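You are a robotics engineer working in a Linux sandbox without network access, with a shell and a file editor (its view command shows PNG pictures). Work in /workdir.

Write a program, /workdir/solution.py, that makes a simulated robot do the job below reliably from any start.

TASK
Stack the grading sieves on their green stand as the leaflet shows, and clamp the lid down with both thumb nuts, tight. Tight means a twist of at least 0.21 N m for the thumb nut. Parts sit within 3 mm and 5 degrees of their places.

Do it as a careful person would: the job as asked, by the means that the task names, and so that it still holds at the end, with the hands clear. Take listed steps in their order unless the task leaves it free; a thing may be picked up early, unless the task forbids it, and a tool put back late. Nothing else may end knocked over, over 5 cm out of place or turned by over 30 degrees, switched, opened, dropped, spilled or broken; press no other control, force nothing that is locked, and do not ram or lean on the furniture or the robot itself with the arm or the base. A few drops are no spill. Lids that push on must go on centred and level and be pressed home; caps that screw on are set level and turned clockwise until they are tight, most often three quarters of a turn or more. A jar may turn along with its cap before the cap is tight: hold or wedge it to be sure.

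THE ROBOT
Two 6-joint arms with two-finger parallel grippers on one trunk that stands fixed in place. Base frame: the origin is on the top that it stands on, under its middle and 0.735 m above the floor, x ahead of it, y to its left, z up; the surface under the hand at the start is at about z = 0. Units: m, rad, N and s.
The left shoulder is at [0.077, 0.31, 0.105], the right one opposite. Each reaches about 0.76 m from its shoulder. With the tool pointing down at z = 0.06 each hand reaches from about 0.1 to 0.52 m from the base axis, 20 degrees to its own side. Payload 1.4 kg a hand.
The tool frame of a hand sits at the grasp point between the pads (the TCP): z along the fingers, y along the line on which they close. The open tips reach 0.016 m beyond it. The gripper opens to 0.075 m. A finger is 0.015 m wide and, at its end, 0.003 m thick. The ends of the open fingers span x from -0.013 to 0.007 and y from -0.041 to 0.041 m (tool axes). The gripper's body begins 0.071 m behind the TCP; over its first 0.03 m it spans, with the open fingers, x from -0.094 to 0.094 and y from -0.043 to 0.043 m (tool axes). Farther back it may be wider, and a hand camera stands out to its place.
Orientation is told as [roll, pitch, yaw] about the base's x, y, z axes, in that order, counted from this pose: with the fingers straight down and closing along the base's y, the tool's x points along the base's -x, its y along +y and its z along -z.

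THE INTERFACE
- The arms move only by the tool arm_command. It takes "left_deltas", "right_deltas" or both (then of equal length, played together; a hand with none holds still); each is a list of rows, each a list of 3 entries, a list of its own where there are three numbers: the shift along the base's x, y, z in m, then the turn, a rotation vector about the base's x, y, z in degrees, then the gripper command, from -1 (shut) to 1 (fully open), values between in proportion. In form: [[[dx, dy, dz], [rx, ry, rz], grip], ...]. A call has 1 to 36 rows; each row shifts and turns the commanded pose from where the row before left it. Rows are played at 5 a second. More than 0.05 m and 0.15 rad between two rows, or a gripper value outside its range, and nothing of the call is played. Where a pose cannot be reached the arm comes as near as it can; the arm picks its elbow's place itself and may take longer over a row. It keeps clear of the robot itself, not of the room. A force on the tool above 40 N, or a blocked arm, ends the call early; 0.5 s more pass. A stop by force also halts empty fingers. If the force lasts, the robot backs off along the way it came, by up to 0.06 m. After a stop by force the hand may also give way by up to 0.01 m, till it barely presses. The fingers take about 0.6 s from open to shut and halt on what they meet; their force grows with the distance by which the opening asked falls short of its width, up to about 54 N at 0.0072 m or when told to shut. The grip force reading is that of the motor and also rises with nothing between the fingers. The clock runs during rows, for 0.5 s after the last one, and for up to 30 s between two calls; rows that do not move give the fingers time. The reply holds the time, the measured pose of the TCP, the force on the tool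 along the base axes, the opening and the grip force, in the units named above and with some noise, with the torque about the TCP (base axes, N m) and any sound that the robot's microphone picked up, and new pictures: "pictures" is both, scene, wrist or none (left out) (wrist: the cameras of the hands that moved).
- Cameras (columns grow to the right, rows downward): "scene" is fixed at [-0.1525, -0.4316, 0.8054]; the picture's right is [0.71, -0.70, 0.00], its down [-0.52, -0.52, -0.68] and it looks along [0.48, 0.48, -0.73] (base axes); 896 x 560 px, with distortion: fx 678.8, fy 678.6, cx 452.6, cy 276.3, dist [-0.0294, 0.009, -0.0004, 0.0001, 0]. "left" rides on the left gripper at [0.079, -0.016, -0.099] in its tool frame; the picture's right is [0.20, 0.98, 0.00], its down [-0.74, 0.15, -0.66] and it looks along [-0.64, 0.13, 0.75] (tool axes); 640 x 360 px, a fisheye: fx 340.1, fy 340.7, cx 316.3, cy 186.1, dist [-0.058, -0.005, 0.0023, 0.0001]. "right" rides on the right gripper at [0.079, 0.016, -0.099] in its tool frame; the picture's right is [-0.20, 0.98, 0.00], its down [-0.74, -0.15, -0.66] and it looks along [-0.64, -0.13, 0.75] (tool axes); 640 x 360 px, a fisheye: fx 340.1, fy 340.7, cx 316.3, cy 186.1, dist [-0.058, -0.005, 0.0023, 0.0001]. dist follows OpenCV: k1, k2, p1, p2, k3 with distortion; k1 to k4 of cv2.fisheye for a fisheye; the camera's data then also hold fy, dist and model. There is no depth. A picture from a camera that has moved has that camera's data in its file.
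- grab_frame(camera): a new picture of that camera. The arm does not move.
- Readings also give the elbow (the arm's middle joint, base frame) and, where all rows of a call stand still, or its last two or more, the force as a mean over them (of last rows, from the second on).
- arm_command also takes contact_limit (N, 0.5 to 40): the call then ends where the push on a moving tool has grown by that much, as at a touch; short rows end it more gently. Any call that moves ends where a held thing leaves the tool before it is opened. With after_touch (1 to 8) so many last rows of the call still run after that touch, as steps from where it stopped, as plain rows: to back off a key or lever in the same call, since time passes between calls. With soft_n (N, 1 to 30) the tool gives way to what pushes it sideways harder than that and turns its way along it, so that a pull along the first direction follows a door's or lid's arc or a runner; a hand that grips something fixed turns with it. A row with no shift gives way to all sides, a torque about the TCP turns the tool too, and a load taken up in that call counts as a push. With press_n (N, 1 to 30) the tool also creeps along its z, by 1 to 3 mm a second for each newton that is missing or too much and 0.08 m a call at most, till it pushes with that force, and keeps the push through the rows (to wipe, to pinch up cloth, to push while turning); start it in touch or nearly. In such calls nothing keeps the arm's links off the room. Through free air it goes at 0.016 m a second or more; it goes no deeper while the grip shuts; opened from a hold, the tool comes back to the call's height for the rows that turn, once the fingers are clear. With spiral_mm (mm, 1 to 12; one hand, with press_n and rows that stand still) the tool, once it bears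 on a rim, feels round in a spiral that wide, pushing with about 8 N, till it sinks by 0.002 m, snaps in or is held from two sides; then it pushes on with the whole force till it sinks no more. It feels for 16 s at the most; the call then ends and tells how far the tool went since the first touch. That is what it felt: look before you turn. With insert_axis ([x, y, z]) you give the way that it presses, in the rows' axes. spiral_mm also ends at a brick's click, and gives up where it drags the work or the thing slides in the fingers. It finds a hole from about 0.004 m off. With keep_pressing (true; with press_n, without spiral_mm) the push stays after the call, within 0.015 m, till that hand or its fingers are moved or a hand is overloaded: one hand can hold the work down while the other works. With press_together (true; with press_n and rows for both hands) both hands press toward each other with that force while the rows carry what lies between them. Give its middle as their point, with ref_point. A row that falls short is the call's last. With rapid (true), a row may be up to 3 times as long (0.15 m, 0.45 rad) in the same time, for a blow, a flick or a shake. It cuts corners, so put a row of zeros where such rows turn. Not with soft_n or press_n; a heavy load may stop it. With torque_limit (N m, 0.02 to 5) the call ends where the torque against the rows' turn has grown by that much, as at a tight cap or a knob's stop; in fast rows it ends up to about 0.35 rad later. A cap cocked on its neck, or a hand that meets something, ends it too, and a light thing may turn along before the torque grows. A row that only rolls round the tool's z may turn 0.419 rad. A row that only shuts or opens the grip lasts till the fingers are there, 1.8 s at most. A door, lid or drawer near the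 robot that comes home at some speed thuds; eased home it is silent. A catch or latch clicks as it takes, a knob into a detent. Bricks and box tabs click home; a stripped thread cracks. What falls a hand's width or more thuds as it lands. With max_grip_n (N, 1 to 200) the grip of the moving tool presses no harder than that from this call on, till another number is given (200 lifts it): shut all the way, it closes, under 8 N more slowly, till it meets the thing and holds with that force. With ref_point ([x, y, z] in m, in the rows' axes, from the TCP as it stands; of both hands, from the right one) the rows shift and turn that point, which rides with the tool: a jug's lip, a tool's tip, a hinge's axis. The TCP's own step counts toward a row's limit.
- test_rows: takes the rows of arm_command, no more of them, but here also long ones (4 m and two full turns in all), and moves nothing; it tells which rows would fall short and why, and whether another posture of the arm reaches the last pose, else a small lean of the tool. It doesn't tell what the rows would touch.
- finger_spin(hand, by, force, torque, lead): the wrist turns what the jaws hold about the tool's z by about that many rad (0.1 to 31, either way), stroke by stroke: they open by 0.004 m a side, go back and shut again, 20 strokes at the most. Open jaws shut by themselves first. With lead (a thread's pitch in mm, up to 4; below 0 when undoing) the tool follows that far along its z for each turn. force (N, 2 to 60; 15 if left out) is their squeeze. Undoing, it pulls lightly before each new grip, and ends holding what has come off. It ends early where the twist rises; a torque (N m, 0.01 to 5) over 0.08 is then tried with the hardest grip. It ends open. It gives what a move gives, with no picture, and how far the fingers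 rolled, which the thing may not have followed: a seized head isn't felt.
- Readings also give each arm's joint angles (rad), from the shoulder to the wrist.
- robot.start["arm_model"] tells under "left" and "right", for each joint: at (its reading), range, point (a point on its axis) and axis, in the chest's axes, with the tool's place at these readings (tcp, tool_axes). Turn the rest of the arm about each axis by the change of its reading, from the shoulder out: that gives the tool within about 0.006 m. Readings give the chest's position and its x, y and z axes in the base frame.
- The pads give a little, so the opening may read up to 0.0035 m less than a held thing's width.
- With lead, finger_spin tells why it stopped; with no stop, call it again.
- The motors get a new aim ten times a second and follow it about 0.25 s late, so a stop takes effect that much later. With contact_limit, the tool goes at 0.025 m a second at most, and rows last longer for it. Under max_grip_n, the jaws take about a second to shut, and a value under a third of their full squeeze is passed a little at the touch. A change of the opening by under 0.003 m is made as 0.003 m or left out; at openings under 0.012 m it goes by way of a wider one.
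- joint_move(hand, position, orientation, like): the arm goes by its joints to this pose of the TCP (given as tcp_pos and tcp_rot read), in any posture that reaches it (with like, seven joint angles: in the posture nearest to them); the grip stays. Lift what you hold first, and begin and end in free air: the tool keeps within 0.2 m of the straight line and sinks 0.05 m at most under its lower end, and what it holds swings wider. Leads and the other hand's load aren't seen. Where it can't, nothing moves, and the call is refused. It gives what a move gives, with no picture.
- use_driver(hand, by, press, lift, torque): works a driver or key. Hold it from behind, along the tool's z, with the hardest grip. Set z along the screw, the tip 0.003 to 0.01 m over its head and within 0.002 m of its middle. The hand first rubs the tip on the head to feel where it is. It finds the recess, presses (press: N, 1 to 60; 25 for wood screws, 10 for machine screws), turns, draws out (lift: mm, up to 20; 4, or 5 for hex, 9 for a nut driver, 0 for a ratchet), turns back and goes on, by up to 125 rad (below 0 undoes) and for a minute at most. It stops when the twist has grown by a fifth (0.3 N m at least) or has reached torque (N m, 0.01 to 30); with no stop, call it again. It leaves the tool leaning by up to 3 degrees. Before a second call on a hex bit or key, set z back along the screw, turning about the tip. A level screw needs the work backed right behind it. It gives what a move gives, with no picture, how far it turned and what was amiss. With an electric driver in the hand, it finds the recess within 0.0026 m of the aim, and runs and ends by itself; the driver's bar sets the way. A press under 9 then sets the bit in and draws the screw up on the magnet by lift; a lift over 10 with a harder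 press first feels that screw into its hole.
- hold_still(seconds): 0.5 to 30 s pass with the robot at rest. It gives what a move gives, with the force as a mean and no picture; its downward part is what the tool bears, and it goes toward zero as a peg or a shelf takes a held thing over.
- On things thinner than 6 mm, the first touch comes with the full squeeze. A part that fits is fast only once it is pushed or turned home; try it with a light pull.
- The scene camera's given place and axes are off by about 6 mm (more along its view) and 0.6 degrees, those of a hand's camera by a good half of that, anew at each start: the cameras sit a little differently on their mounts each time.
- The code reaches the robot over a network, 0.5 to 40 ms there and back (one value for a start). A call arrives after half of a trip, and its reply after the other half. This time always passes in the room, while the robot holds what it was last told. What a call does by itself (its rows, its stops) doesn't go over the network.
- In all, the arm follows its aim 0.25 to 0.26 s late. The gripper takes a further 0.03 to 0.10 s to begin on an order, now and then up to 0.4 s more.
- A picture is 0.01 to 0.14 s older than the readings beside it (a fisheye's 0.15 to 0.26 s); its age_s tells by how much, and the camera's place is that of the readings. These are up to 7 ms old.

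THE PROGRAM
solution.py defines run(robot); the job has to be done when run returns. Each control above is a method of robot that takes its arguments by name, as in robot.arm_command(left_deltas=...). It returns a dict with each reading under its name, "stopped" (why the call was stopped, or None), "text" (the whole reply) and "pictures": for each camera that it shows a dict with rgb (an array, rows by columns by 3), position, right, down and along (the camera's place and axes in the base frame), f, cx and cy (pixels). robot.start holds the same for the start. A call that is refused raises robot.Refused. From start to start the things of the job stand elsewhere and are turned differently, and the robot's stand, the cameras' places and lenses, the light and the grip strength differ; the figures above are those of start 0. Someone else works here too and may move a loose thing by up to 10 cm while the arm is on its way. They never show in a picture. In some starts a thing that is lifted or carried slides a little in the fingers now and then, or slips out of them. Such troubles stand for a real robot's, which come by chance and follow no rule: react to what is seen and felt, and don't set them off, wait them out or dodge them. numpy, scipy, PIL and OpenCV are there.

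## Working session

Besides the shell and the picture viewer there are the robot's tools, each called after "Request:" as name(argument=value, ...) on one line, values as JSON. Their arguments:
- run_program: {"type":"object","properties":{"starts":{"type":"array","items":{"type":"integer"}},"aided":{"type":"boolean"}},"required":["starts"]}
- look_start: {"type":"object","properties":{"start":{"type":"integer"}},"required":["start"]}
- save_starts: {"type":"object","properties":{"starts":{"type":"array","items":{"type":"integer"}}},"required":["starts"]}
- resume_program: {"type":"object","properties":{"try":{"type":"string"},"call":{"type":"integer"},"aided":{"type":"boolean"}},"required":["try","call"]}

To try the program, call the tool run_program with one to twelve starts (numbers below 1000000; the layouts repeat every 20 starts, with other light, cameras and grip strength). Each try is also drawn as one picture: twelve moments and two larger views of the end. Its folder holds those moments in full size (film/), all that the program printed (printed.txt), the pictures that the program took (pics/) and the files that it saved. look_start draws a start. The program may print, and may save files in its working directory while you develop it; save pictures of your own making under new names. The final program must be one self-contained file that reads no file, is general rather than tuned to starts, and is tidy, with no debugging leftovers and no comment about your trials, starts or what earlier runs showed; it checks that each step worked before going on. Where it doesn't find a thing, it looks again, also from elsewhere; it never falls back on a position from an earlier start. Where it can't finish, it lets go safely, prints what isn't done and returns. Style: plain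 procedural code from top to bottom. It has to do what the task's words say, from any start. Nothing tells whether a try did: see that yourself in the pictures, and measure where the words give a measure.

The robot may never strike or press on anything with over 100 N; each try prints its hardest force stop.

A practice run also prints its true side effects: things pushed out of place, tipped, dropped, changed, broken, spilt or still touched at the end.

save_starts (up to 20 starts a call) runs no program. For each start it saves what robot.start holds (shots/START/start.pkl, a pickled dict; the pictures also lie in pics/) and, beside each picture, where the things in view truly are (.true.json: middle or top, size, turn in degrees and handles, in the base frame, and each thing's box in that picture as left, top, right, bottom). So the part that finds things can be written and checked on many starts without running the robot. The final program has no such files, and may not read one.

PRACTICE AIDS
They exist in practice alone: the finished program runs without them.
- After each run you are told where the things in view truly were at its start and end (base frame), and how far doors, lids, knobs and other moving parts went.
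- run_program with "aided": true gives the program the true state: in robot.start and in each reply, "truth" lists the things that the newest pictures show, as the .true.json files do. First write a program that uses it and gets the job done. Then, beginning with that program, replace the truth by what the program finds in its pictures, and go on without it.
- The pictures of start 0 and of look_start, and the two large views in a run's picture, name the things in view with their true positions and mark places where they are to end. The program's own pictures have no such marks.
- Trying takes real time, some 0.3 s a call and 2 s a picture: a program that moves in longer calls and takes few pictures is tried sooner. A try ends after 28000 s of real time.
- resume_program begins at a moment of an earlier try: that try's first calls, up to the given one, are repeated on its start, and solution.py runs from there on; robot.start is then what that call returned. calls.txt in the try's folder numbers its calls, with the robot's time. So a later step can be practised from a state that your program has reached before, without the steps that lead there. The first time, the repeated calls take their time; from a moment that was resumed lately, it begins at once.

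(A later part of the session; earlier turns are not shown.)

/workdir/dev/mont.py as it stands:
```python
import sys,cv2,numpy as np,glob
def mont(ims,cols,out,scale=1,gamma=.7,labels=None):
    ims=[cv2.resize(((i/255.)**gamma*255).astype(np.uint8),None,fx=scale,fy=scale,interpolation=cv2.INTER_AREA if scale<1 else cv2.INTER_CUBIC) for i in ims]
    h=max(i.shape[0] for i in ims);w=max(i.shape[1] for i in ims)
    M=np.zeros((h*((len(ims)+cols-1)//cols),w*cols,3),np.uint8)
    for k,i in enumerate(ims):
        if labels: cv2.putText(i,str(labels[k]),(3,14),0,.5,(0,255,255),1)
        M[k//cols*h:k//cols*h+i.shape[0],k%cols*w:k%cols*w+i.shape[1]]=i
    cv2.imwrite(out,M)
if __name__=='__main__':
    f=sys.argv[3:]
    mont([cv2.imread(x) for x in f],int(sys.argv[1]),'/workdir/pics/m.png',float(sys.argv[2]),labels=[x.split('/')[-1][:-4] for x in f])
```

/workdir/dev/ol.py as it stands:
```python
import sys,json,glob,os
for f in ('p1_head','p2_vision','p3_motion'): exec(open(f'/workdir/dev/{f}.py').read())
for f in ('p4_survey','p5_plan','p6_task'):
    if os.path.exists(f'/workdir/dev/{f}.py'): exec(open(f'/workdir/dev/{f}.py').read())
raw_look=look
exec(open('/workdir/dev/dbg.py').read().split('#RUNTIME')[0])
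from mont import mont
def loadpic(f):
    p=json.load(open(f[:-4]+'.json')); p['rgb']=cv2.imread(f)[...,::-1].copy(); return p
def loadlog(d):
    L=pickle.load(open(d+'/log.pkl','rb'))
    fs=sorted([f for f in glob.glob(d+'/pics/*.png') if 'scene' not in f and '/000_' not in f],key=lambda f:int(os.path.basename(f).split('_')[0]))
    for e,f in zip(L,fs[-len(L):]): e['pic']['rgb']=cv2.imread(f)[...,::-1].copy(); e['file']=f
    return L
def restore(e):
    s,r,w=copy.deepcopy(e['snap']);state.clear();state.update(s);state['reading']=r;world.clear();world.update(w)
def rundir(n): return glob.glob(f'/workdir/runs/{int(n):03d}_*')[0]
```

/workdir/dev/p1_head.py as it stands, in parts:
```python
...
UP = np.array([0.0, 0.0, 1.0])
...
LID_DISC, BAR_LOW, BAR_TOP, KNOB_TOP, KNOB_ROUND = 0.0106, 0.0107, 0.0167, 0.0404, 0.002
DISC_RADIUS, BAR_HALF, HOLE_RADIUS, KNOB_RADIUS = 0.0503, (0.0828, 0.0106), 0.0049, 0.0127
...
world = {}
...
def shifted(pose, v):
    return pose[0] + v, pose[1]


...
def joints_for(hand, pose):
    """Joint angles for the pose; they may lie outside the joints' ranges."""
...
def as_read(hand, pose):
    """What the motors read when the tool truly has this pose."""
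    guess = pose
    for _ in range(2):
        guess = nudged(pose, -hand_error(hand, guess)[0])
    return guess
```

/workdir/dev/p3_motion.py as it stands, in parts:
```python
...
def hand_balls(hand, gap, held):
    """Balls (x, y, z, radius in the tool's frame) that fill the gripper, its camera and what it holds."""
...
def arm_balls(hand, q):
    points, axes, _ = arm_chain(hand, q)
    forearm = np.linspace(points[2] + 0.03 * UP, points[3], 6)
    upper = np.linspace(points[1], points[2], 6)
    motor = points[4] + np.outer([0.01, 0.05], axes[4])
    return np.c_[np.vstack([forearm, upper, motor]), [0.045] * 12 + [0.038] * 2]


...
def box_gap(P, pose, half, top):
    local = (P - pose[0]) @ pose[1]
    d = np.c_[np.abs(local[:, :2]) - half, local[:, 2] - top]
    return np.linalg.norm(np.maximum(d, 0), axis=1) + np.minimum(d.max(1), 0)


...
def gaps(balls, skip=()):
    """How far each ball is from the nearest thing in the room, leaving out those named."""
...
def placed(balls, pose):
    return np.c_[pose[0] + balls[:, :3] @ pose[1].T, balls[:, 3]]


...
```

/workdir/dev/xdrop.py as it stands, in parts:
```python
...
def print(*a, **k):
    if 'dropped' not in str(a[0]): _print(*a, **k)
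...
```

```bash
cd /workdir/runs/031_start402; ls; grep -n "" trace.txt | sed -n '1,400p' | awk 'length<260' | grep -n -A22 -i "relay" | tail -60 | cut -c1-230; sed -n 350,375p calls.txt | cut -c1-200
```

```text
calls.txt
end.pkl
film
film.png
log.pkl
look000.jpg
look001.jpg
look002.jpg
look003.jpg
look004.jpg
look005.jpg
look006.jpg
look007.jpg
look008.jpg
look009.jpg
look010.jpg
look011.jpg
look012.jpg
look013.jpg
look014.jpg
look015.jpg
look016.jpg
look017.jpg
look018.jpg
look019.jpg
look020.jpg
look021.jpg
look022.jpg
look023.jpg
look024.jpg
look025.jpg
look026.jpg
look027.jpg
look028.jpg
look029.jpg
look030.jpg
look031.jpg
look032.jpg
look033.jpg
look034.jpg
look035.jpg
look036.jpg
look037.jpg
look038.jpg
look039.jpg
look040.jpg
look041.jpg
look042.jpg
look043.jpg
look044.jpg
look045.jpg
look046.jpg
look047.jpg
look048.jpg
look049.jpg
look050.jpg
look051.jpg
look052.jpg
look053.jpg
look054.jpg
look055.jpg
look056.jpg
look057.jpg
look058.jpg
look059.jpg
look060.jpg
look061.jpg
look062.jpg
look063.jpg
look064.jpg
look065.jpg
look066.jpg
look067.jpg
look068.jpg
look069.jpg
look070.jpg
look071.jpg
look072.jpg
look073.jpg
look074.jpg
look075.jpg
look076.jpg
look077.jpg
look078.jpg
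look079.jpg
look080.jpg
look081.jpg
look082.jpg
look083.jpg
look084.jpg
look085.jpg
look086.jpg
look087.jpg
look088.jpg
pics
printed.txt
solution.py
trace.txt
209:211:   relay first nut {rating: 1.20, hand: left, grip: [-1.9 -0.5 22.7]<yaw -165 tilt 180>, pose: [272.3 234.4   9. ]<yaw 28 tilt 0>}
210-212:>> pick c352 t598.1 first nut
211-213:   look69 c354 l ok d [ 0.7  0.9 -0.5] [ 0.  -0.2  0.1] sd [0.1 0.3 0.1] board:83/1.00 plate:74/0.84 seat:20/0.80 rods:36/1.00 pan:29/0.83 fine:26/0.85 medium:26/0.85 coarse:13/0.85 first nut:52/0.85 | first nut [334.4 153
212-214:   look70 c357 l ok d [0.3 0.1 0. ] [0.1 0.  0. ] sd [0.2 0.4 0.1] board:77/1.00 plate:51/0.80 seat:10/0.90 rods:24/0.92 pan:14/0.93 fine:26/0.85 medium:13/0.85 first nut:80/0.84 | first nut [336.6 154.7  14.1] tilt 34.6
213-215:Trying again: the hand met something on its way to the first nut.
214-216:>> recover c366 t616.2
215-217:>> start_nut c367 t617.7 first nut
216-218:>> find c367 t617.7 first nut
217-219:>> look_at c367 t617.7
218-220:   look71 c370 l ok d [-0.8 -0.1 -0.3] [ 0.1  0.1 -0.1] sd [0.3 0.2 0.2] board:94/0.96 plate:89/0.93 seat:20/0.80 rods:77/0.92 tips:16/0.94 pan:36/0.92 fine:51/0.88 medium:45/0.89 coarse:28/0.57 lid:68/0.47
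219-221:   nut 38 0.70 72 [337.  152.8  14. ]<yaw 73 tilt 38>
220-222:>> study_nut c370 t624.2 first nut
221-223:>> look_at c370 t624.2
222-224:   look72 c372 l ok d [ 0.4 -0.   0.3] [-0. -0.  0.] sd [0.2 0.4 0.2] board:80/0.96 plate:54/0.80 seat:20/0.65 rods:30/0.80 pan:36/0.89 fine:59/0.88 medium:57/0.86
223-225:   nut 49 0.71 75 [341.8 146.7  14.3]<yaw 108 tilt 49>
224-226:   plan first nut {rating: -0.05, hand: left, grip: [-3.4  0.  21.8]<yaw -0 tilt 146>, axes: <yaw -8 tilt 146>, rod: -1, last: -97.99}
225:227:   relay first nut {rating: 1.04, hand: left, grip: [-1.9  0.5 22.7]<yaw 165 tilt 180>, pose: [272.3 234.4   9. ]<yaw 58 tilt 0>}
226-228:>> pick c372 t631.2 first nut
227-229:   look73 c374 l ok d [-0.2  0.1  0.1] [-0.1 -0.1  0.1] sd [0.2 0.3 0.1] board:84/0.96 plate:71/0.79 seat:20/0.85 rods:38/0.87 pan:36/0.81 fine:44/0.84 medium:33/0.85 coarse:16/0.94 first nut:37/0.86 | first nut [342.1 146
228-230:   look74 c377 l ok d [-0.  -0.5  0.2] [-0.   0.1 -0.1] sd [0.2 0.4 0.1] board:83/0.87 plate:61/0.77 seat:18/0.67 rods:26/0.88 pan:28/0.71 fine:27/0.85 medium:14/0.86 first nut:80/0.90 | first nut [338.8 150.4  13.2] tilt 
229-231:   look75 c390 l ok d [-0.1  1.6 -0.8] [ 0.1 -0.1  0.2] sd [0.2 0.3 0.2] board:89/1.00 plate:79/0.86 seat:20/0.80 rods:18/0.50 pan:29/0.79 fine:9/0.78 medium:14/0.86 first nut:53/0.91 | first nut [335.7 155.5  68.7] tilt 3
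230-232:>> put_down c390 t653.5 left
231-233:   look76 c392 l ok d [-0.8 -1.2  0.2] [ 0.1 -0.   0.3] sd [0.2 0.4 0.3] board:64/0.97 plate:83/0.89 seat:20/0.75 rods:39/0.97 pan:36/0.83 fine:56/0.89 medium:43/0.88 coarse:22/0.91 first nut:54/0.98 | first nut [271.6 233
232-234:     lower c401 p [273.5 235.2  31.2] lag [-0.1 -0.4  7.6] [-0.1  0.3 -0.2] F [-1.3, 0.2, 6.1] T [-0.06, 0.01, -0.03] open 0.0284 56.0
233-235:        h/miss/sag 14.5/0.7/-2.4 10.5/0.8/-1.4 8.3/0.4/-2.2 4.7/0.5/-1.6 1.8/0.4/-1.8 -0.9/0.7/-2.1 -1.4/0.9/-4.6 -1.4/0.3/-7.6
234-236:>> find c403 t671.8 first nut
235-237:>> study_nut c403 t671.8 first nut
236-238:>> look_at c403 t671.8
237-239:   look77 c405 l ok d [-0.8 -0.1  0.2] [ 0.  -0.  -0.2] sd [0.4 0.4 0.2] board:53/0.98 plate:66/0.68 seat:20/0.95 rods:14/0.93 pan:33/0.91 fine:43/0.95 medium:33/0.97 coarse:27/1.00 lid:47/0.55
238-240:   nut 2 0.92 86 [272.4 235.3   8.8]<yaw -0 tilt 2>
239-241:   plan first nut {rating: 0.96, hand: left, grip: [-3.2 -1.2 21.8]<yaw 20 tilt 146>, axes: <yaw -13 tilt 146>, rod: -1, last: -97.99}
240-242:>> pick c405 t679.2 first nut
241-244:   look79 c410 l ok d [-0.   0.3 -0.1] [-0.1 -0.1 -0. ] sd [0.4 0.2 0.1] board:54/0.85 plate:45/0.40 seat:10/1.00 rods:40/0.97 tips:3/1.00 pan:18/0.67 fine:22/0.95 medium:17/0.88 coarse:9/0.11 first nut:94/0.97 | first nut
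242-246:>> recover c421 t705.4
243-247:>> start_nut c422 t706.7 first nut
244-248:>> find c422 t706.7 first nut
245-249:   nut 49 0.89 35 [330.  326.4  15.3]<yaw -72 tilt 49>
246-250:>> study_nut c422 t706.7 first nut
247-251:>> look_at c422 t706.7
350 477.2 s arm_command
351 478.1 s arm_command
352 479.1 s hold_still
353 479.1 s grab_frame
354 480.5 s arm_command
355 481.4 s arm_command
356 482.3 s arm_command
357 483.2 s arm_command
358 484.1 s arm_command
359 485.0 s arm_command
360 485.9 s arm_command
361 486.9 s arm_command
362 487.8 s arm_command
363 488.7 s arm_command
364 490.4 s arm_command
365 491.4 s hold_still
366 492.4 s hold_still
367 492.4 s grab_frame
368 498.3 s arm_command
369 499.4 s hold_still
370 501.9 s arm_command
371 501.9 s grab_frame
372 506.6 s arm_command
373 507.6 s hold_still
374 507.6 s grab_frame
375 510.7 s arm_command
```

```bash
cd /workdir/dev; cat dbg.py; cat p2_vision.py | sed -n 1,440p | grep -n "^def " 
```

```text
import pickle, copy, traceback, time
np.set_printoptions(precision=4, suppress=True, linewidth=200)
LOG = []
_call, _look = call, look
def call(name, **kw):
    r = _call(name, **kw)
    state['ncall'] = state.get('ncall', 0) + (name != 'grab_frame')
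    if r.get('truth'): state['truth'] = {**state.get('truth', {}), **{t['name'] + ('' if t['name'] != 'thumb nut' else str(i)): t for i, t in enumerate(r['truth'])}}; state['truth_now'] = r['truth']
    if r.get('pictures'): state['pic'] = r['pictures']
    if r.get('stopped'): print('   STOP', name, r['stopped'])
    for l in r.get('text', '').split('\n'):
        if 'sound' in l or 'hear' in l or 'out of reach' in l: print('   SOUND', state['ncall'], l)
    if 't' in r: state['t'] = r['t']
    state['reply'] = r
    return r
def snapshot():
    return copy.deepcopy(({k: v for k, v in state.items() if k not in ('robot', 'reading', 'pic', 'reply', 'truth', 'truth_now', 'scene')}, {k: v for k, v in state['reading'].items() if k.startswith(('left_', 'right_'))}, world))
def overlay(cam, pose, edges, solids=(), scale=1.5):
    im = cv2.resize(((cam['rgb'][..., ::-1] / 255.) ** .75 * 255).astype(np.uint8), None, fx=scale, fy=scale, interpolation=cv2.INTER_CUBIC)
    for e in edges.values():
        for u in project(cam, pose, edge_places(pose[0], e)[~hidden(pose[0], edge_places(pose[0], e), solids)]):
            if np.abs(u).max() < 3000: cv2.circle(im, tuple(np.round(((u + .5) * scale - .5) * 16).astype(int)), 10, (0, 255, 0), -1, cv2.LINE_AA, 4)
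    return im
def look(hand, free=None, picture=None, **kw):
    picture = picture or still_picture(hand)
    snap = snapshot(); before = true_pose(hand)
    fit = _look(hand, free, picture, **kw)
    n = len(LOG)
    LOG.append(dict(hand=hand, free=free, kw=kw, pic={**picture, 'rgb': None}, snap=snap, truth=state.get('truth_now'), x=fit['x'], poses=fit['poses'], tool=fit['tool'], seen=fit['seen'], ncall=state.get('ncall')))
    d = difference(fit['tool'], before)
    print(f"   look{n} c{state.get('ncall')} {hand[0]} {'ok' if fit['located'] else 'LOST'} d", np.round(d[:3] * 1e3, 1), np.round(np.degrees(d[3:]), 1), 'sd', np.round(np.sqrt(np.diag(fit['cov'])[:3]) * 1e3, 1), ' '.join(f'{k}:{a}/{b:.2f}' for k, (a, b) in fit['seen'].items() if a), *[f"| {k} {np.round(fit['poses'][k][0] * 1e3, 1)} tilt {tilt_of(fit['poses'][k][1]):.1f}" for k in free or {}])
    cv2.imwrite(f'look{n:03d}.jpg', overlay(fit['cam'], *fit['model'](fit['x'])), [1, 80])
    return fit
def show(hand, tag=''):
    r = state['reading']; p, R = true_pose(hand); d = difference(read_pose(hand), state['aim'][hand])
    print(tag, 'c%s' % state.get('ncall'), 'p', np.round(p * 1e3, 1), 'lag', np.round(d[:3] * 1e3, 1), np.round(np.degrees(d[3:]), 1), 'F', r[hand + '_contact_force'], 'T', r[hand + '_wrist_torque'], 'open', r[hand + '_opening'], r[hand + '_finger_force'])
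NAMES = {'catch pan': 'pan', 'fine sieve': 'fine', 'medium sieve': 'medium', 'coarse sieve': 'coarse', 'clamp lid': 'lid'}
def world_from_truth(truth):
    n = 0
    for t in truth:
        c, a = np.array(t['centre']), np.radians(t['yaw'])
        if t['name'] in NAMES: world['things'][NAMES[t['name']]] = (at_height(c, t['foot_top_z'][0]), rz(a))
        elif t['name'] == 'thumb nut': world['things'][f'nut{n}'] = (at_height(c, t['foot_top_z'][0]), np.eye(3)); n += 1
        elif t['name'] == 'sieve leaflet': world['leaflet'] = (at_height(c, 0) - [.0965, 0, 0], rz(a + np.pi / 2))
        else: world['stand' if 'stand' in t['name'] else 'board'] = (at_height(c, 0), rz(a + np.pi / 2))
def tell(*names):
    r = call('grab_frame', camera='scene')
    for t in r.get('truth', []):
        if any(n in t['name'] for n in names): print('   TRUE', t['name'], t['centre'], 'yaw', t['yaw'], 'tilt', t['tilt'], t['foot_top_z'])
def save():
    pickle.dump(LOG, open('log.pkl', 'wb')); pickle.dump(snapshot(), open('end.pkl', 'wb'))

def resume(robot, path):
    s, r, w = pickle.load(open(path, 'rb'))
    begin(robot); state.update(s); state['reading'].update(r); state['reading'].update({k: v for k, v in robot.start.items() if k.startswith(('left_', 'right_'))}); world.update(w)
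def note(*a):
    def f(v):
        if isinstance(v, dict): return '{' + ', '.join(f'{k}: {f(x)}' for k, x in v.items()) + '}'
        if isinstance(v, tuple) and len(v) == 2 and np.shape(v[1]) == (3, 3): return f"{np.round(v[0] * 1e3, 1)}" + f(v[1])
        if np.shape(v) == (3, 3): return f"<yaw {yaw_of(v * np.sign(v[2, 2])):.0f} tilt {tilt_of(v):.0f}>"
        return f'{v:.2f}' if isinstance(v, float) else str(v)
    print('  ', *map(f, a))
#RUNTIME
import builtins
TRACE = open('trace.txt', 'w')
def print(*a, **k):
    builtins.print(*a, file=TRACE, flush=True)
    if a and str(a[0]).startswith(('Trying', 'Stopped', 'Nothing', 'Could', 'The grader', 'Traceback', '!')): builtins.print(f"c{state.get('ncall')}", *a)
def traced(fn, after=False):
    def g(*a, **k):
        if not after: print('>>', fn.__name__, f"c{state.get('ncall')} t{state.get('t')}", *[x for x in a if isinstance(x, (str, int))])
        r = fn(*a, **k)
        if after: show(a[0], '     ' + fn.__name__)
        return r
    return g
for _n in ('find', 'pick', 'insert', 'put_down', 'stack', 'start_nut', 'run_down', 'tighten', 'recover', 'study_nut', 'look_at'): globals()[_n] = traced(globals()[_n])
for _n in ('lower',): globals()[_n] = traced(globals()[_n], True)
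_steer = steer
def steer(*a):
    r = _steer(*a); state.setdefault('steps', []).append('%.1f/%.1f/%.1f' % (r[0] * 1e3, r[1] * 1e3, sag_of(a[0]) * 1e3)); return r
_lower = lower
def lower(*a):
    state['steps'] = []
    r = _lower(*a); print('        h/miss/sag', *state['steps']); return r
_run = run
def run(robot):
    t = time.time()
    try: _run(robot)
    except Exception: print(traceback.format_exc())
    print('! calls', state.get('ncall'), 'looks', len(LOG), 'real %.0f s' % (time.time() - t))
    save()
5:def camera(picture):
15:def stretch(cam, t):
22:def project(cam, pose, P):
30:def sample(image, pixels, outside=0):
47:def edge(P, T, out, change, rounding=0.0):
53:def line_edge(a, b, n, out, change, rounding=0.0):
58:def ring_edge(pose, height, radius, n, change, arc=(0, np.pi), rounding=0.0, out=(1, 0)):
67:def in_sight(eye, pose, radius):
74:def flank_edges(eye, pose, low, high, radius, n, change):
81:def slab_edges(eye, pose, half, low, high, spacing, change, rounding=0.0):
94:def finger_edges(gap):
105:def finger_mask(cam, mount, gap):
117:def lens_mask(cam):
123:def hidden(eye, P, solids):
142:def edge_places(eye, rows):
147:def thinned(pixels):
153:def edge_peaks(cam, mask, pixels, normals, change, reach):
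169:def coarse_search(steps, peaks, J, offset, cov, precision, reach):
184:def fit_edges(cam, model, mean, cov, mask, start=None, spread=None):
235:def agreement(fit, names):
241:def best_fit(names, *arguments, start, spread):
251:def find_mount(hand, cam):
265:def all_poses():
269:def all_solids(but=None):
273:def rod_foot(k, stand=None):
278:def board_edges(eye, pose):
282:def leaflet_edges(_, pose):
289:def stand_edges(eye, pose):
300:def sieve_edges(eye, name, pose):
315:def lid_edges(eye, pose):
328:def drum_edges(eye, pose, low, high, radius, n, change):
337:def face_in_sight(eye, nut):
342:def nut_edges(eye, pose):
350:def edges_of(eye, name, pose):
358:def solids_of(name, pose):
376:def nudged_thing(name, pose, x):
383:def look(hand, free=None, picture=None):
```

```bash
cd /workdir/runs/031_start402; sed -n '186,214p' trace.txt | cut -c1-330; cd /workdir; python3 dev/mont.py 3 0.62 runs/031_start402/look06[6-9].jpg runs/031_start402/look07[01].jpg; sed -n 376,440p dev/p2_vision.py
```

```text
   nut 43 0.80 66 [336.1 150.8  14.5]<yaw 72 tilt 43>
>> study_nut c329 t549.9 first nut
>> look_at c329 t549.9
   look64 c332 l ok d [-0.3  0.7  0.2] [ 0.1 -0.1 -0. ] sd [0.3 0.4 0.2] board:85/0.99 plate:65/0.83 seat:14/0.64 rods:29/1.00 pan:23/0.70 fine:42/0.86 medium:41/0.90
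   nut 42 0.79 79 [335.3 152.9  15. ]<yaw 73 tilt 42>
   plan first nut {rating: 0.37, hand: left, grip: [-1.9 -1.1 22.4]<yaw 30 tilt 154>, axes: <yaw -48 tilt 154>, rod: -1, last: -82.99}
>> pick c332 t554.7 first nut
   look65 c335 l ok d [2.6 2.  0.3] [-0.1 -0.3  0.2] sd [0.2 0.1 0.1] board:46/0.93 plate:39/0.87 seat:4/0.25 rods:40/1.00 tips:13/1.00 pan:3/1.00 fine:6/0.67 medium:5/0.40 coarse:6/0.17 lid:49/0.78 first nut:87/0.82 | first nut [338.4 151.7  17.4] tilt 38.5
   look66 c338 l ok d [-0.5  0.3 -0.6] [-0.1  0.1 -0.1] sd [0.2 0.1 0.1] board:48/0.79 plate:38/0.84 seat:4/1.00 rods:39/1.00 pan:4/1.00 fine:11/0.82 medium:13/0.00 coarse:8/1.00 first nut:91/0.87 | first nut [339.3 152.1  16.9] tilt 37.1
   SOUND 341 left hand out of reach, approached as far as the arm can: row 1 (row 1: joint 6 at its end (1 is at the shoulder); short by 0.004 m and 0.017 rad)
   SOUND 343 left hand out of reach, approached as far as the arm can: row 1 (row 1: joint 6 at its end (1 is at the shoulder); short by 0.005 m and 0.017 rad)
   SOUND 345 left hand out of reach, approached as far as the arm can: row 1 (row 1: joint 6 at its end (1 is at the shoulder); short by 0.006 m and 0.017 rad)
   SOUND 347 left hand out of reach, approached as far as the arm can: row 1 (row 1: joint 6 at its end (1 is at the shoulder); short by 0.005 m and 0.017 rad)
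Trying again: the hand met something on its way to the first nut.
>> recover c347 t582.1
>> start_nut c348 t583.4 first nut
>> find c348 t583.4 first nut
>> look_at c348 t583.4
   look67 c350 l ok d [ 0.1  0.4 -0.1] [ 0.  -0.   0.1] sd [0.3 0.2 0.2] board:107/0.97 plate:88/0.78 seat:20/0.85 rods:50/0.92 tips:12/1.00 pan:36/0.92 fine:49/0.88 medium:32/0.91 coarse:20/0.85 lid:66/0.85
   nut 17 0.74 70 [339.  156.6   9.5]<yaw -0 tilt 17>
>> study_nut c350 t592.7 first nut
>> look_at c350 t592.7
   look68 c352 l ok d [ 0.  -0.6  0.4] [ 0. -0. -0.] sd [0.2 0.4 0.2] board:78/1.00 plate:51/0.78 seat:20/0.70 rods:28/0.86 pan:36/0.89 fine:58/0.84 medium:57/0.82
   nut 46 0.68 77 [334.3 151.7  15.8]<yaw 72 tilt 46>
   plan first nut {rating: 0.31, hand: left, grip: [-1.9 -1.1 22.4]<yaw 30 tilt 154>, axes: <yaw -43 tilt 154>, rod: -1, last: -82.99}
   relay first nut {rating: 1.20, hand: left, grip: [-1.9 -0.5 22.7]<yaw -165 tilt 180>, pose: [272.3 234.4   9. ]<yaw 28 tilt 0>}
>> pick c352 t598.1 first nut
   look69 c354 l ok d [ 0.7  0.9 -0.5] [ 0.  -0.2  0.1] sd [0.1 0.3 0.1] board:83/1.00 plate:74/0.84 seat:20/0.80 rods:36/1.00 pan:29/0.83 fine:26/0.85 medium:26/0.85 coarse:13/0.85 first nut:52/0.85 | first nut [334.4 153.5  16. ] tilt 41.7
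   look70 c357 l ok d [0.3 0.1 0. ] [0.1 0.  0. ] sd [0.2 0.4 0.1] board:77/1.00 plate:51/0.80 seat:10/0.90 rods:24/0.92 pan:14/0.93 fine:26/0.85 medium:13/0.85 first nut:80/0.84 | first nut [336.6 154.7  14.1] tilt 34.6
def nudged_thing(name, pose, x):
    """A thing's pose shifted by x[:3], and turned by x[3:] about its own axes at the height at which it is gripped."""
    pivot = (SIEVE_HEIGHT if name in ORDER else KNOB_TOP - 0.01 if name == "lid" else 0.012) * UP
    turn = rot(x[3:])
    return compose(shifted(pose, x[:3]), (pivot - turn @ pivot, turn))


def look(hand, free=None, picture=None):
    """Takes a wrist picture and learns the hand's true pose from it.

    free gives things, lying or held, whose poses are found too: {name: six spreads of shift and turn}.
    Returns the fit; its "poses" are those things' poses. The caller decides whether to believe them.
    """
    cam = camera(picture or still_picture(hand))
    free, mount, read, held = free or {}, state["mount"][hand], read_pose(hand), state["held"][hand]
    state["looks"] += 1
    error, error_cov = hand_error(hand, read)
    loose = np.ravel(list(free.values()))
    fixed = [name for name in ["board", "stand"] + world["stack"] if name not in free]

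    def poses_at(x):
        tool = nudged(read, x)
        poses = all_poses()
        if held:
            poses[held[0]] = compose(tool, held[1])
        if len(x) > 6:
            nudges = np.zeros(len(loose))
            nudges[loose > 0] = x[6:]
            poses.update({name: nudged_thing(name, poses[name], nudge) for name, nudge in zip(free, nudges.reshape(-1, 6))})
        return compose(tool, mount), poses

    def model(x):
        eye, poses = poses_at(x)
        drawn = fixed + [name for name in free if len(x) > 6 or name in ["board", "stand"] + world["stack"]]
        return (eye, {part: rows for name in drawn for part, rows in edges_of(eye[0], name, poses[name]).items()},
                [solid for name, pose in poses.items() for solid in solids_of(name, pose)])

    marks = ["board", "plate", "seat", "rods"] + world["stack"]
    mask = finger_mask(cam, mount, opening(hand))
    fit = best_fit(marks, cam, model, error, error_cov, mask, start=error, spread=2 * error_cov)
    extra = np.diag(loose[loose > 0] ** 2)
    if free:
        rest = np.zeros(len(extra))
        start, near = (fit["x"], fit["cov"]) if agreement(fit, marks)[1] > 0.5 else (error, error_cov)
        fit = best_fit(free, cam, model, np.r_[error, rest], block_diag(error_cov, extra), mask,
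                       start=np.r_[start, rest], spread=block_diag(near, extra))
    fit["eye"], fit["poses"] = poses_at(fit["x"])
    fit.update(cam=cam, mask=mask, tool=nudged(read, fit["x"]), model=model)
    fit["located"] = any(hits > 20 and share > 0.55 for hits, share in (agreement(fit, marks), agreement(fit, fit["seen"])))
    if fit["located"]:
        A, b, extra = fit["A"], fit["b"], np.linalg.inv(extra)
        gain = A[:6, 6:] @ np.linalg.inv(A[6:, 6:] + extra)
        values, vectors = np.linalg.eigh(A[:6, :6] - gain @ A[6:, :6])
        roots = np.sqrt(np.maximum(values, 1e-3))
        L = (vectors * roots).T
        pull = b[:6] - gain @ (b[6:] - extra @ fit["x"][6:])
        note_error(hand, error_basis(hand, read), L, L @ fit["x"][:6] + vectors.T @ pull / roots)
    return fit
```

View /workdir/pics/m.png

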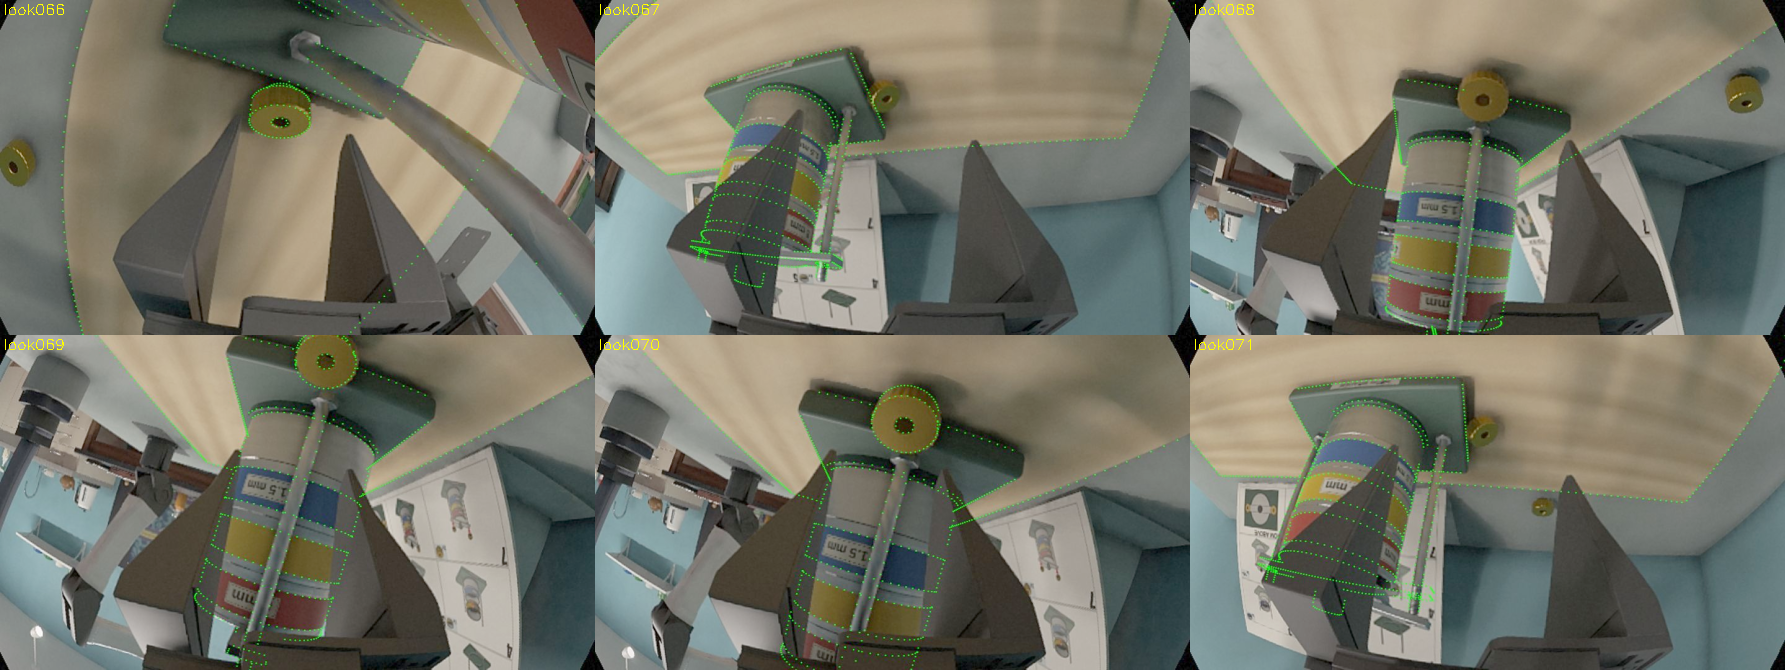

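```bash
cd /workdir/runs/031_start402; awk '$2>597 && $2<626' calls.txt | tr '\n' ';'; cat > /workdir/solution.py <<'EOF'
import cv2
def run(robot):
    r = robot.grab_frame(camera="scene")
    print(r["left_tcp_pos"], r["left_tcp_rot"], r["left_contact_force"], r["left_joint angles"])
    print([(t["name"], t["centre"], t["tilt"]) for t in r.get("truth", []) if "lid" in t["name"] or "nut" in t["name"]])
    robot.grab_frame(camera="left")
    robot.grab_frame(camera="right")
EOF
```

```text
424 597.1 s arm_command;425 598.1 s hold_still;426 598.1 s grab_frame;427 602.3 s arm_command;428 603.3 s hold_still;429 603.3 s grab_frame;430 605.6 s arm_command;431 606.5 s arm_command;432 607.5 s hold_still;433 607.5 s grab_frame;434 608.9 s arm_command;435 609.8 s arm_command;436 610.7 s arm_command;437 611.6 s arm_command;438 612.5 s arm_command;439 613.5 s arm_command;440 614.4 s arm_command;441 615.3 s arm_command;442 616.2 s arm_command;443 617.7 s arm_command;444 617.7 s grab_frame;445 622.2 s arm_command;446 623.2 s hold_still;447 624.2 s hold_still;448 624.2 s grab_frame;
```

Request:
resume_program(try="031_start402", call=442, aided=true)

```text
start 402: the program crashed; ended at 616 s after 1 calls; force stops 0; side effects: sieve stand is still touched; picture: runs/032_start402/film.png
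truly, at the start (base frame, m): catch pan middle [0.231, -0.124, 0.03], turned -90.0 degrees; fine sieve middle [0.348, 0.376, 0.03], turned -95.0 degrees; medium sieve middle [0.24, -0.263, 0.03], turned 142.0 degrees; coarse sieve middle [0.231, 0.216, 0.03], turned -90.0 degrees; clamp lid middle [0.391, -0.159, 0.03], turned -78.0 degrees; thumb nut middle [0.23, 0.132, 0.018], turned -145.0 degrees; thumb nut middle [0.491, 0.232, 0.009], turned -175.0 degrees; sieve leaflet middle [0.571, -0.107, 0.133], turned -89.0 degrees; sieve stand middle [0.341, 0.046, 0.101], turned -90.0 degrees; sieve work board middle [0.301, 0.046, 0.005], turned -90.0 degrees
truly, at the end (base frame, m): catch pan middle [0.342, 0.046, 0.048], turned -51.0 degrees; fine sieve middle [0.342, 0.046, 0.082], turned -157.0 degrees; coarse sieve middle [0.341, 0.045, 0.15], turned -172.0 degrees; clamp lid middle [0.341, 0.045, 0.183], turned -90.0 degrees; thumb nut middle [0.491, 0.232, 0.009], turned -175.0 degrees; sieve stand middle [0.341, 0.046, 0.101], turned -90.0 degrees; sieve work board middle [0.301, 0.046, 0.005], turned -90.0 degrees; sieve leaflet middle [0.571, -0.107, 0.133], turned -89.0 degrees
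Traceback (most recent call last):
  File "solution.py", line 4, in run
    print(r["left_tcp_pos"], r["left_tcp_rot"], r["left_contact_force"], r["left_joint angles"])
          ~^^^^^^^^^^^^^^^^
KeyError: 'left_tcp_pos'
```

View /workdir/runs/032_start402/film.png

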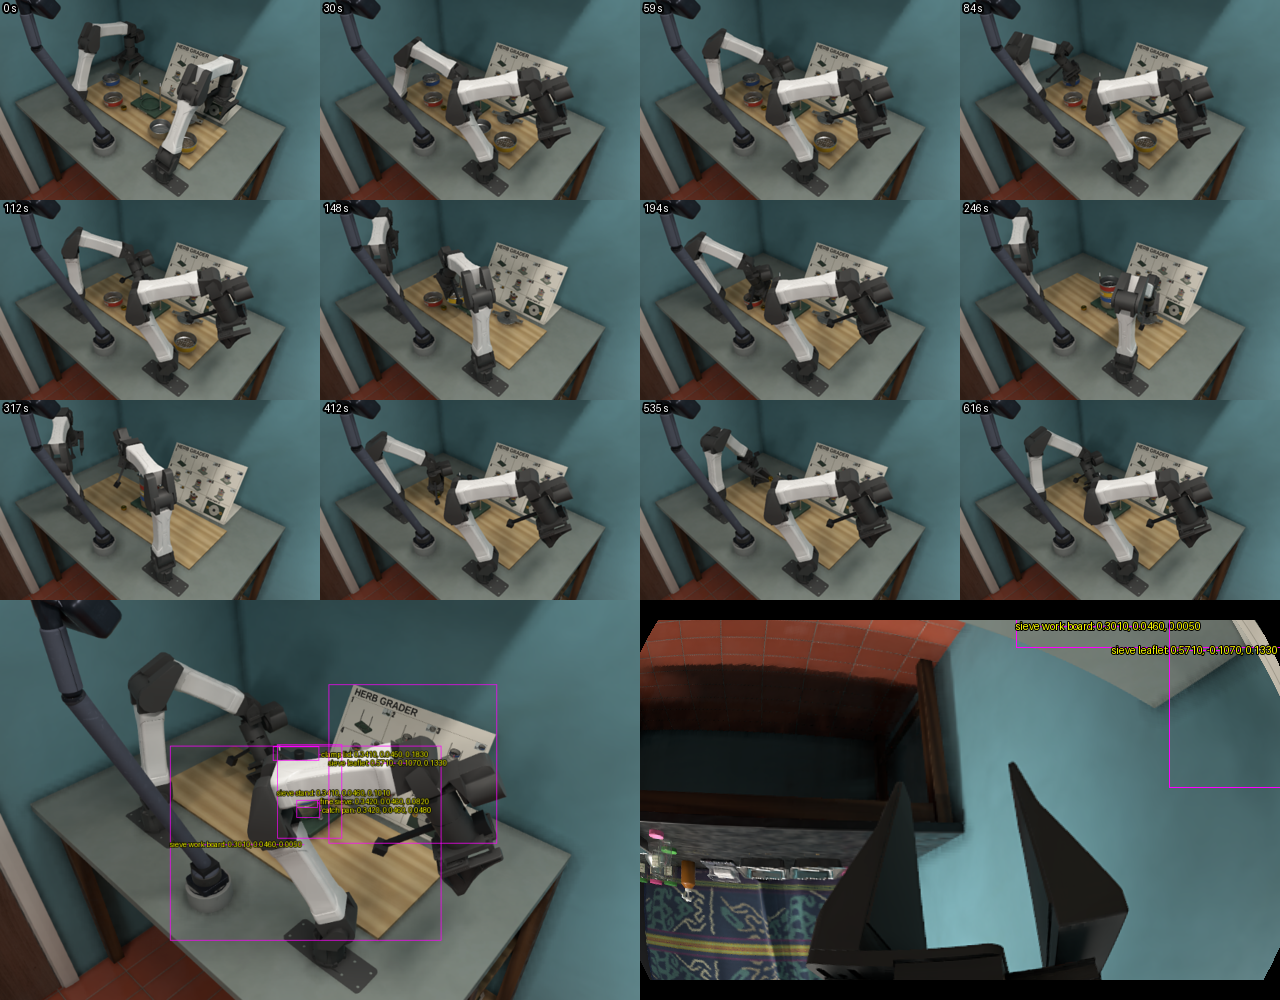

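```bash
cd /workdir/dev && cat > t40.py <<'EOF'
exec(open('ol.py').read())
L=loadlog('/workdir/runs/031_start402')
restore(L[70]); e=L[70]
hand='left'; name='first nut'
tool=e['tool']
print('tool',tool, 'lid',world['things']['lid'])
for dz in (0.035,0.02,0,-0.01,-0.025):
    pose=shifted(tool,UP*dz)
    own=hand_balls(hand,0.046,None)
    b=np.vstack([placed(own,pose),arm_balls(hand,joints_for(hand,as_read(hand,pose)))])
    g=gaps(b,[name]); i=np.argsort(g)[:4]
    print(dz,[(int(j), np.round(own[j]*1e3).tolist() if j<len(own) else 'arm%d'%(j-len(own)), np.round(b[j,:3]*1e3).tolist(), round(g[j]*1e3,1)) for j in i])
    lid=world['things']['lid']; gl=box_gap(b[:,:3],lid,BAR_HALF,BAR_TOP)-b[:,3]; j=gl.argmin(); print('   bar',j,len(own),np.round(b[j]*1e3),round(gl[j]*1e3,1))
print(joints_for(hand,as_read(hand,tool)))
EOF
python3 t40.py
```

```text
tool (array([0.3376, 0.1668, 0.0594]), array([[-0.0326,  0.9876, -0.1536],
       [ 0.7554, -0.0763, -0.6509],
       [-0.6545, -0.1373, -0.7435]])) lid (array([0.3438, 0.0541, 0.163 ]), array([[-0.0097, -1.    ,  0.    ],
       [ 1.    , -0.0097,  0.    ],
       [-0.    ,  0.    ,  1.    ]]))
0.035 [(30, [-74.0, -35.0, -63.0, 14.0], [315.0, 155.0, 194.0], np.float64(14.9)), (33, [-82.0, -11.0, -76.0, 13.0], [341.0, 155.0, 206.0], np.float64(16.3)), (34, [-82.0, 11.0, -76.0, 13.0], [363.0, 154.0, 203.0], np.float64(17.1)), (7, [-27.0, 27.0, -22.0, 7.0], [369.0, 159.0, 125.0], np.float64(19.4))]
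   bar 30 57 [315. 155. 194.  14.] 14.9
0.02 [(34, [-82.0, 11.0, -76.0, 13.0], [363.0, 154.0, 188.0], np.float64(7.7)), (33, [-82.0, -11.0, -76.0, 13.0], [341.0, 155.0, 191.0], np.float64(8.6)), (30, [-74.0, -35.0, -63.0, 14.0], [315.0, 155.0, 179.0], np.float64(10.8)), (31, [-85.0, -35.0, -74.0, 13.0], [317.0, 153.0, 195.0], np.float64(14.2))]
   bar 34 57 [363. 154. 188.  13.] 7.7
0 [(33, [-82.0, -11.0, -76.0, 13.0], [341.0, 155.0, 171.0], np.float64(5.3)), (34, [-82.0, 11.0, -76.0, 13.0], [363.0, 154.0, 168.0], np.float64(6.0)), (31, [-85.0, -35.0, -74.0, 13.0], [317.0, 153.0, 175.0], np.float64(9.6)), (32, [-82.0, -32.0, -76.0, 13.0], [320.0, 157.0, 174.0], np.float64(10.4))]
   bar 33 57 [341. 155. 171.  13.] 5.3
-0.01 [(33, [-82.0, -11.0, -76.0, 13.0], [341.0, 155.0, 161.0], np.float64(5.3)), (34, [-82.0, 11.0, -76.0, 13.0], [363.0, 154.0, 158.0], np.float64(6.0)), (31, [-85.0, -35.0, -74.0, 13.0], [317.0, 153.0, 165.0], np.float64(9.6)), (32, [-82.0, -32.0, -76.0, 13.0], [320.0, 157.0, 164.0], np.float64(10.4))]
   bar 33 57 [341. 155. 161.  13.] 5.3
-0.025 [(33, [-82.0, -11.0, -76.0, 13.0], [341.0, 155.0, 146.0], np.float64(5.3)), (34, [-82.0, 11.0, -76.0, 13.0], [363.0, 154.0, 143.0], np.float64(6.0)), (0, [4.0, 25.0, 12.0, 3.0], [360.0, 160.0, 19.0], np.float64(7.4)), (31, [-85.0, -35.0, -74.0, 13.0], [317.0, 153.0, 150.0], np.float64(9.6))]
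   bar 33 57 [341. 155. 146.  13.] 5.3
[-0.2162  0.2048  1.9199  1.0388 -0.7429 -1.3876]
```

```bash
cd /workdir/runs/031_start418; grep -n -B6 -A10 "did not get there" trace.txt | cut -c1-260 | head -50; cd ../031_start410; grep -n -A14 "drop\|>> recover" trace.txt | cut -c1-200 | tail -32
```

```text
154-   nut 3 0.90 79 [208.3 207.2   7.9]<yaw 0 tilt 3>
155-   plan first nut {rating: 0.72, hand: left, grip: [-3.2 -1.2 21.8]<yaw 20 tilt 146>, axes: <yaw -10 tilt 146>, rod: -1, last: -95.06}
156->> pick c281 t466.4 first nut
157-   look58 c283 l ok d [-0.2  0.2 -0.6] [0.1 0.  0.2] sd [0.2 0.2 0.2] board:73/0.86 plate:54/0.69 seat:16/0.94 rods:40/0.93 tips:18/1.00 pan:26/0.88 fine:35/0.97 medium:30/1.00 coarse:28/0.75 lid:49/0.94 first nut:88/0.99 | first nut [208.6 207.8   8. ] ti
158-   look59 c285 l ok d [-0.1 -0.1  0. ] [-0.1 -0.1 -0. ] sd [0.2 0.2 0.2] board:66/0.98 plate:52/0.48 seat:14/1.00 rods:40/0.95 tips:8/1.00 pan:23/0.78 fine:30/1.00 medium:29/1.00 coarse:24/0.71 lid:14/0.71 first nut:94/0.95 | first nut [208.4 207.4   8.6] 
159-   STOP arm_command stopped in row 5 (left hand): the held thing left the tool; the commanded pose is now the measured one
160:Trying again: the left arm did not get there (stopped in row 5 (left hand): the held thing left the tool; the commanded pose is now the measured one).
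161->> recover c291 t482.9
162->> start_nut c292 t483.9 first nut
163->> find c292 t483.9 first nut
164->> look_at c292 t483.9
165-   look60 c297 r ok d [-0.   0.2  0. ] [0. 0. 0.] sd [0.2 0.3 0.2] board:77/0.94 plate:32/0.94 seat:4/0.50 rods:40/0.75 tips:17/0.65 pan:11/0.82 fine:33/0.82 medium:35/0.89 coarse:33/0.61 lid:83/0.86
166-   nut 5 0.86 73 [207.7 209.3   8.7]<yaw -0 tilt 5>
167->> study_nut c297 t499.1 first nut
168->> look_at c297 t499.1
169-   look61 c301 l ok d [-0.1 -0.2  0.2] [ 0.1 -0.   0.1] sd [0.2 0.5 0.3] board:111/0.97 plate:69/0.65 seat:6/0.83 rods:19/0.89 pan:12/0.58 fine:5/0.60 medium:20/0.95 coarse:14/0.64
170-   nut 3 0.91 79 [207.3 209.1   7.9]<yaw -0 tilt 3>
171-   plan first nut {rating: 0.76, hand: left, grip: [-2.1  0.  22.4]<yaw -0 tilt 154>, axes: <yaw -45 tilt 154>, rod: -1, last: -75.06}
172->> pick c301 t514.5 first nut
173-   look62 c303 l ok d [-0.2  0.4 -0.5] [-0.1 -0.   0.1] sd [0.2 0.3 0.2] board:78/0.91 plate:89/0.60 seat:20/0.85 rods:60/0.72 tips:10/0.70 pan:36/0.94 fine:60/0.93 medium:59/0.90 coarse:44/0.86 lid:72/0.69 first nut:80/0.99 | first nut [207.7 209.6   7.9]
174-   look63 c306 l ok d [-0.  -0.8 -0.3] [-0.  -0.  -0.1] sd [0.2 0.3 0.2] board:65/0.94 plate:80/0.60 seat:20/0.80 rods:44/0.66 pan:35/0.94 fine:58/0.98 medium:44/0.89 coarse:25/0.92 first nut:90/0.96 | first nut [207.8 209.3   8.2] tilt 1.7
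175-   look64 c311 l ok d [-0.3 -0.2  0. ] [ 0.  -0.  -0.1] sd [0.2 0.3 0.2] board:80/0.91 plate:89/0.64 seat:20/0.85 rods:70/0.71 tips:13/0.92 pan:36/0.92 fine:60/0.92 medium:57/0.93 coarse:44/0.86 lid:74/0.65 first nut:68/0.90 | first nut [207.  210.2  67.3]
176-   SOUND 312 left hand out of reach, approached as far as the arm can: row 18 (row 18: the arm would meet the robot's body; short by 0.003 m and 0.052 rad)
177:Trying again: the left arm did not get there (out of reach).
178->> recover c312 t534.9
179->> put_down c312 t534.9 left
180-   SOUND 313 left hand out of reach, approached as far as the arm can: row 1 (row 1: the arm would meet the robot's body; short by 0.003 m and 0.052 rad)
181:Trying again: the left arm did not get there (out of reach).
182->> recover c313 t536.2
183->> put_down c313 t536.2 left
184-   SOUND 314 left hand out of reach, approached as far as the arm can: row 1 (row 1: the arm would meet the robot's body; short by 0.003 m and 0.052 rad)
185:Trying again: the left arm did not get there (out of reach).
186->> recover c314 t537.5
187->> put_down c314 t537.5 left
188-   SOUND 315 left hand out of reach, approached as far as the arm can: row 1 (row 1: the arm would meet the robot's body; short by 0.002 m and 0.052 rad)
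189:Trying again: the left arm did not get there (out of reach).
190->> recover c315 t538.9
191->> put_down c315 t538.9 left
192-   SOUND 316 left hand out of reach, approached as far as the arm can: row 1 (row 1: the arm would meet the robot's body; short by 0.002 m and 0.052 rad)
193:Trying again: the left arm did not get there (out of reach).
194->> recover c316 t540.2
195->> put_down c316 t540.2 left
196-   look65 c318 l ok d [-0.9  0.1 -0.1] [-0.2  0.1  0.2] sd [0.4 0.4 0.2] board:110/0.96 plate:62/0.98 seat:20/0.45 rods:10/1.00 pan:30/0.87 fine:39/0.95 medium:35/1.00 coarse:13/0.54 lid:5/0.60 first nut:69/0.90 | first nut [267.5 257.7  67.3] tilt 0.4
197-     lower c329 p [269.9 255.9  30. ] lag [-1.   0.7  7.1] [ 0.3 -0.2 -0.2] F [-2.8, 0.1, 7.9] T [0.08, 0.19, -0.04] open 0.0289 57.3
198-        h/miss/sag 12.1/1.4/-0.1 9.0/0.6/-0.0 6.5/1.3/-0.5 4.8/1.5/-0.5 4.2/0.8/0.1 3.5/0.3/0.8 1.6/0.4/-0.3 -0.2/0.2/-1.5 -0.5/0.2/-4.2 -0.6/0.5/-7.1
199->> start_nut c331 t558.2 first nut
200->> find c331 t558.2 first nut
201->> study_nut c331 t558.2 first nut
202->> look_at c331 t558.2
203-   look66 c333 l ok d [1.2 0.4 1.2] [0.2 0.  0.2] sd [0.8 1.2 0.4] board:60/0.97
201->> look_at c230 t365.6
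202-   look53 c232 l ok d [ 0.3  0.2 -0.4] [-0.  -0.   0.2] sd [0.2 0.5 0.2] board:102/0.97 plate:63/0.86 seat:17/0.47 rods:4/0.50 pan:32/0.81 fine:26/0.96 medium:14/1.00
203-Trying again: the first nut is not where it was.
204:>> recover c232 t369.4
205->> start_nut c232 t369.4 first nut
206->> find c232 t369.4 first nut
207-   nut 86 0.69 34 [427.6 238.   22.4]<yaw -37 tilt 86>
208->> study_nut c232 t369.4 first nut
209->> look_at c232 t369.4
210-   look54 c234 l ok d [-0.3  0.2  0.3] [-0.   0.  -0.1] sd [0.2 0.7 0.2] board:103/0.99 plate:59/0.83 seat:15/0.33 rods:28/0.79 pan:24/0.71 fine:34/0.82 medium:18/0.94
211-   nut 3 0.57 71 [421.4 218.5   9.7]<yaw 0 tilt 3>
212-Trying again: the first nut is not where it was.
213:>> recover c234 t372.9
214->> start_nut c234 t372.9 first nut
215->> find c234 t372.9 first nut
216-   nut 47 0.69 41 [431.2 241.9  14.9]<yaw 0 tilt 47>
217->> study_nut c234 t372.9 first nut
218->> look_at c234 t372.9
219-   look55 c236 l ok d [-0.3 -0.1 -0.1] [ 0.   0.1 -0.2] sd [0.2 0.6 0.2] board:104/0.99 plate:63/0.79 seat:16/0.50 rods:28/0.64 pan:24/0.50 fine:31/0.87 medium:17/0.94
220-   nut 5 0.67 71 [420.4 218.3   9.3]<yaw 0 tilt 5>
221-Trying again: the first nut is not where it was.
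222:>> recover c236 t376.6
223->> start_nut c236 t376.6 first nut
224->> find c236 t376.6 first nut
225-   nut 46 0.69 41 [431.5 242.   14.6]<yaw 0 tilt 46>
226->> study_nut c236 t376.6 first nut
227->> look_at c236 t376.6
228-   look56 c238 l ok d [ 0.5  0.3 -0.3] [ 0.  -0.   0.2] sd [0.3 0.5 0.2] board:101/0.97 plate:65/0.80 seat:17/0.53 pan:30/0.80 fine:28/0.82 medium:10/1.00 coarse:1/0.00 lid:2/1.00
229-   nut 3 0.67 68 [420.1 218.5  10.2]<yaw 0 tilt 3>
230:>> recover c238 t380.7
231-Stopped because the first nut is not where it was. Not done: clamp the lid with both nuts.
232-! calls 239 looks 57 real 506 s
```

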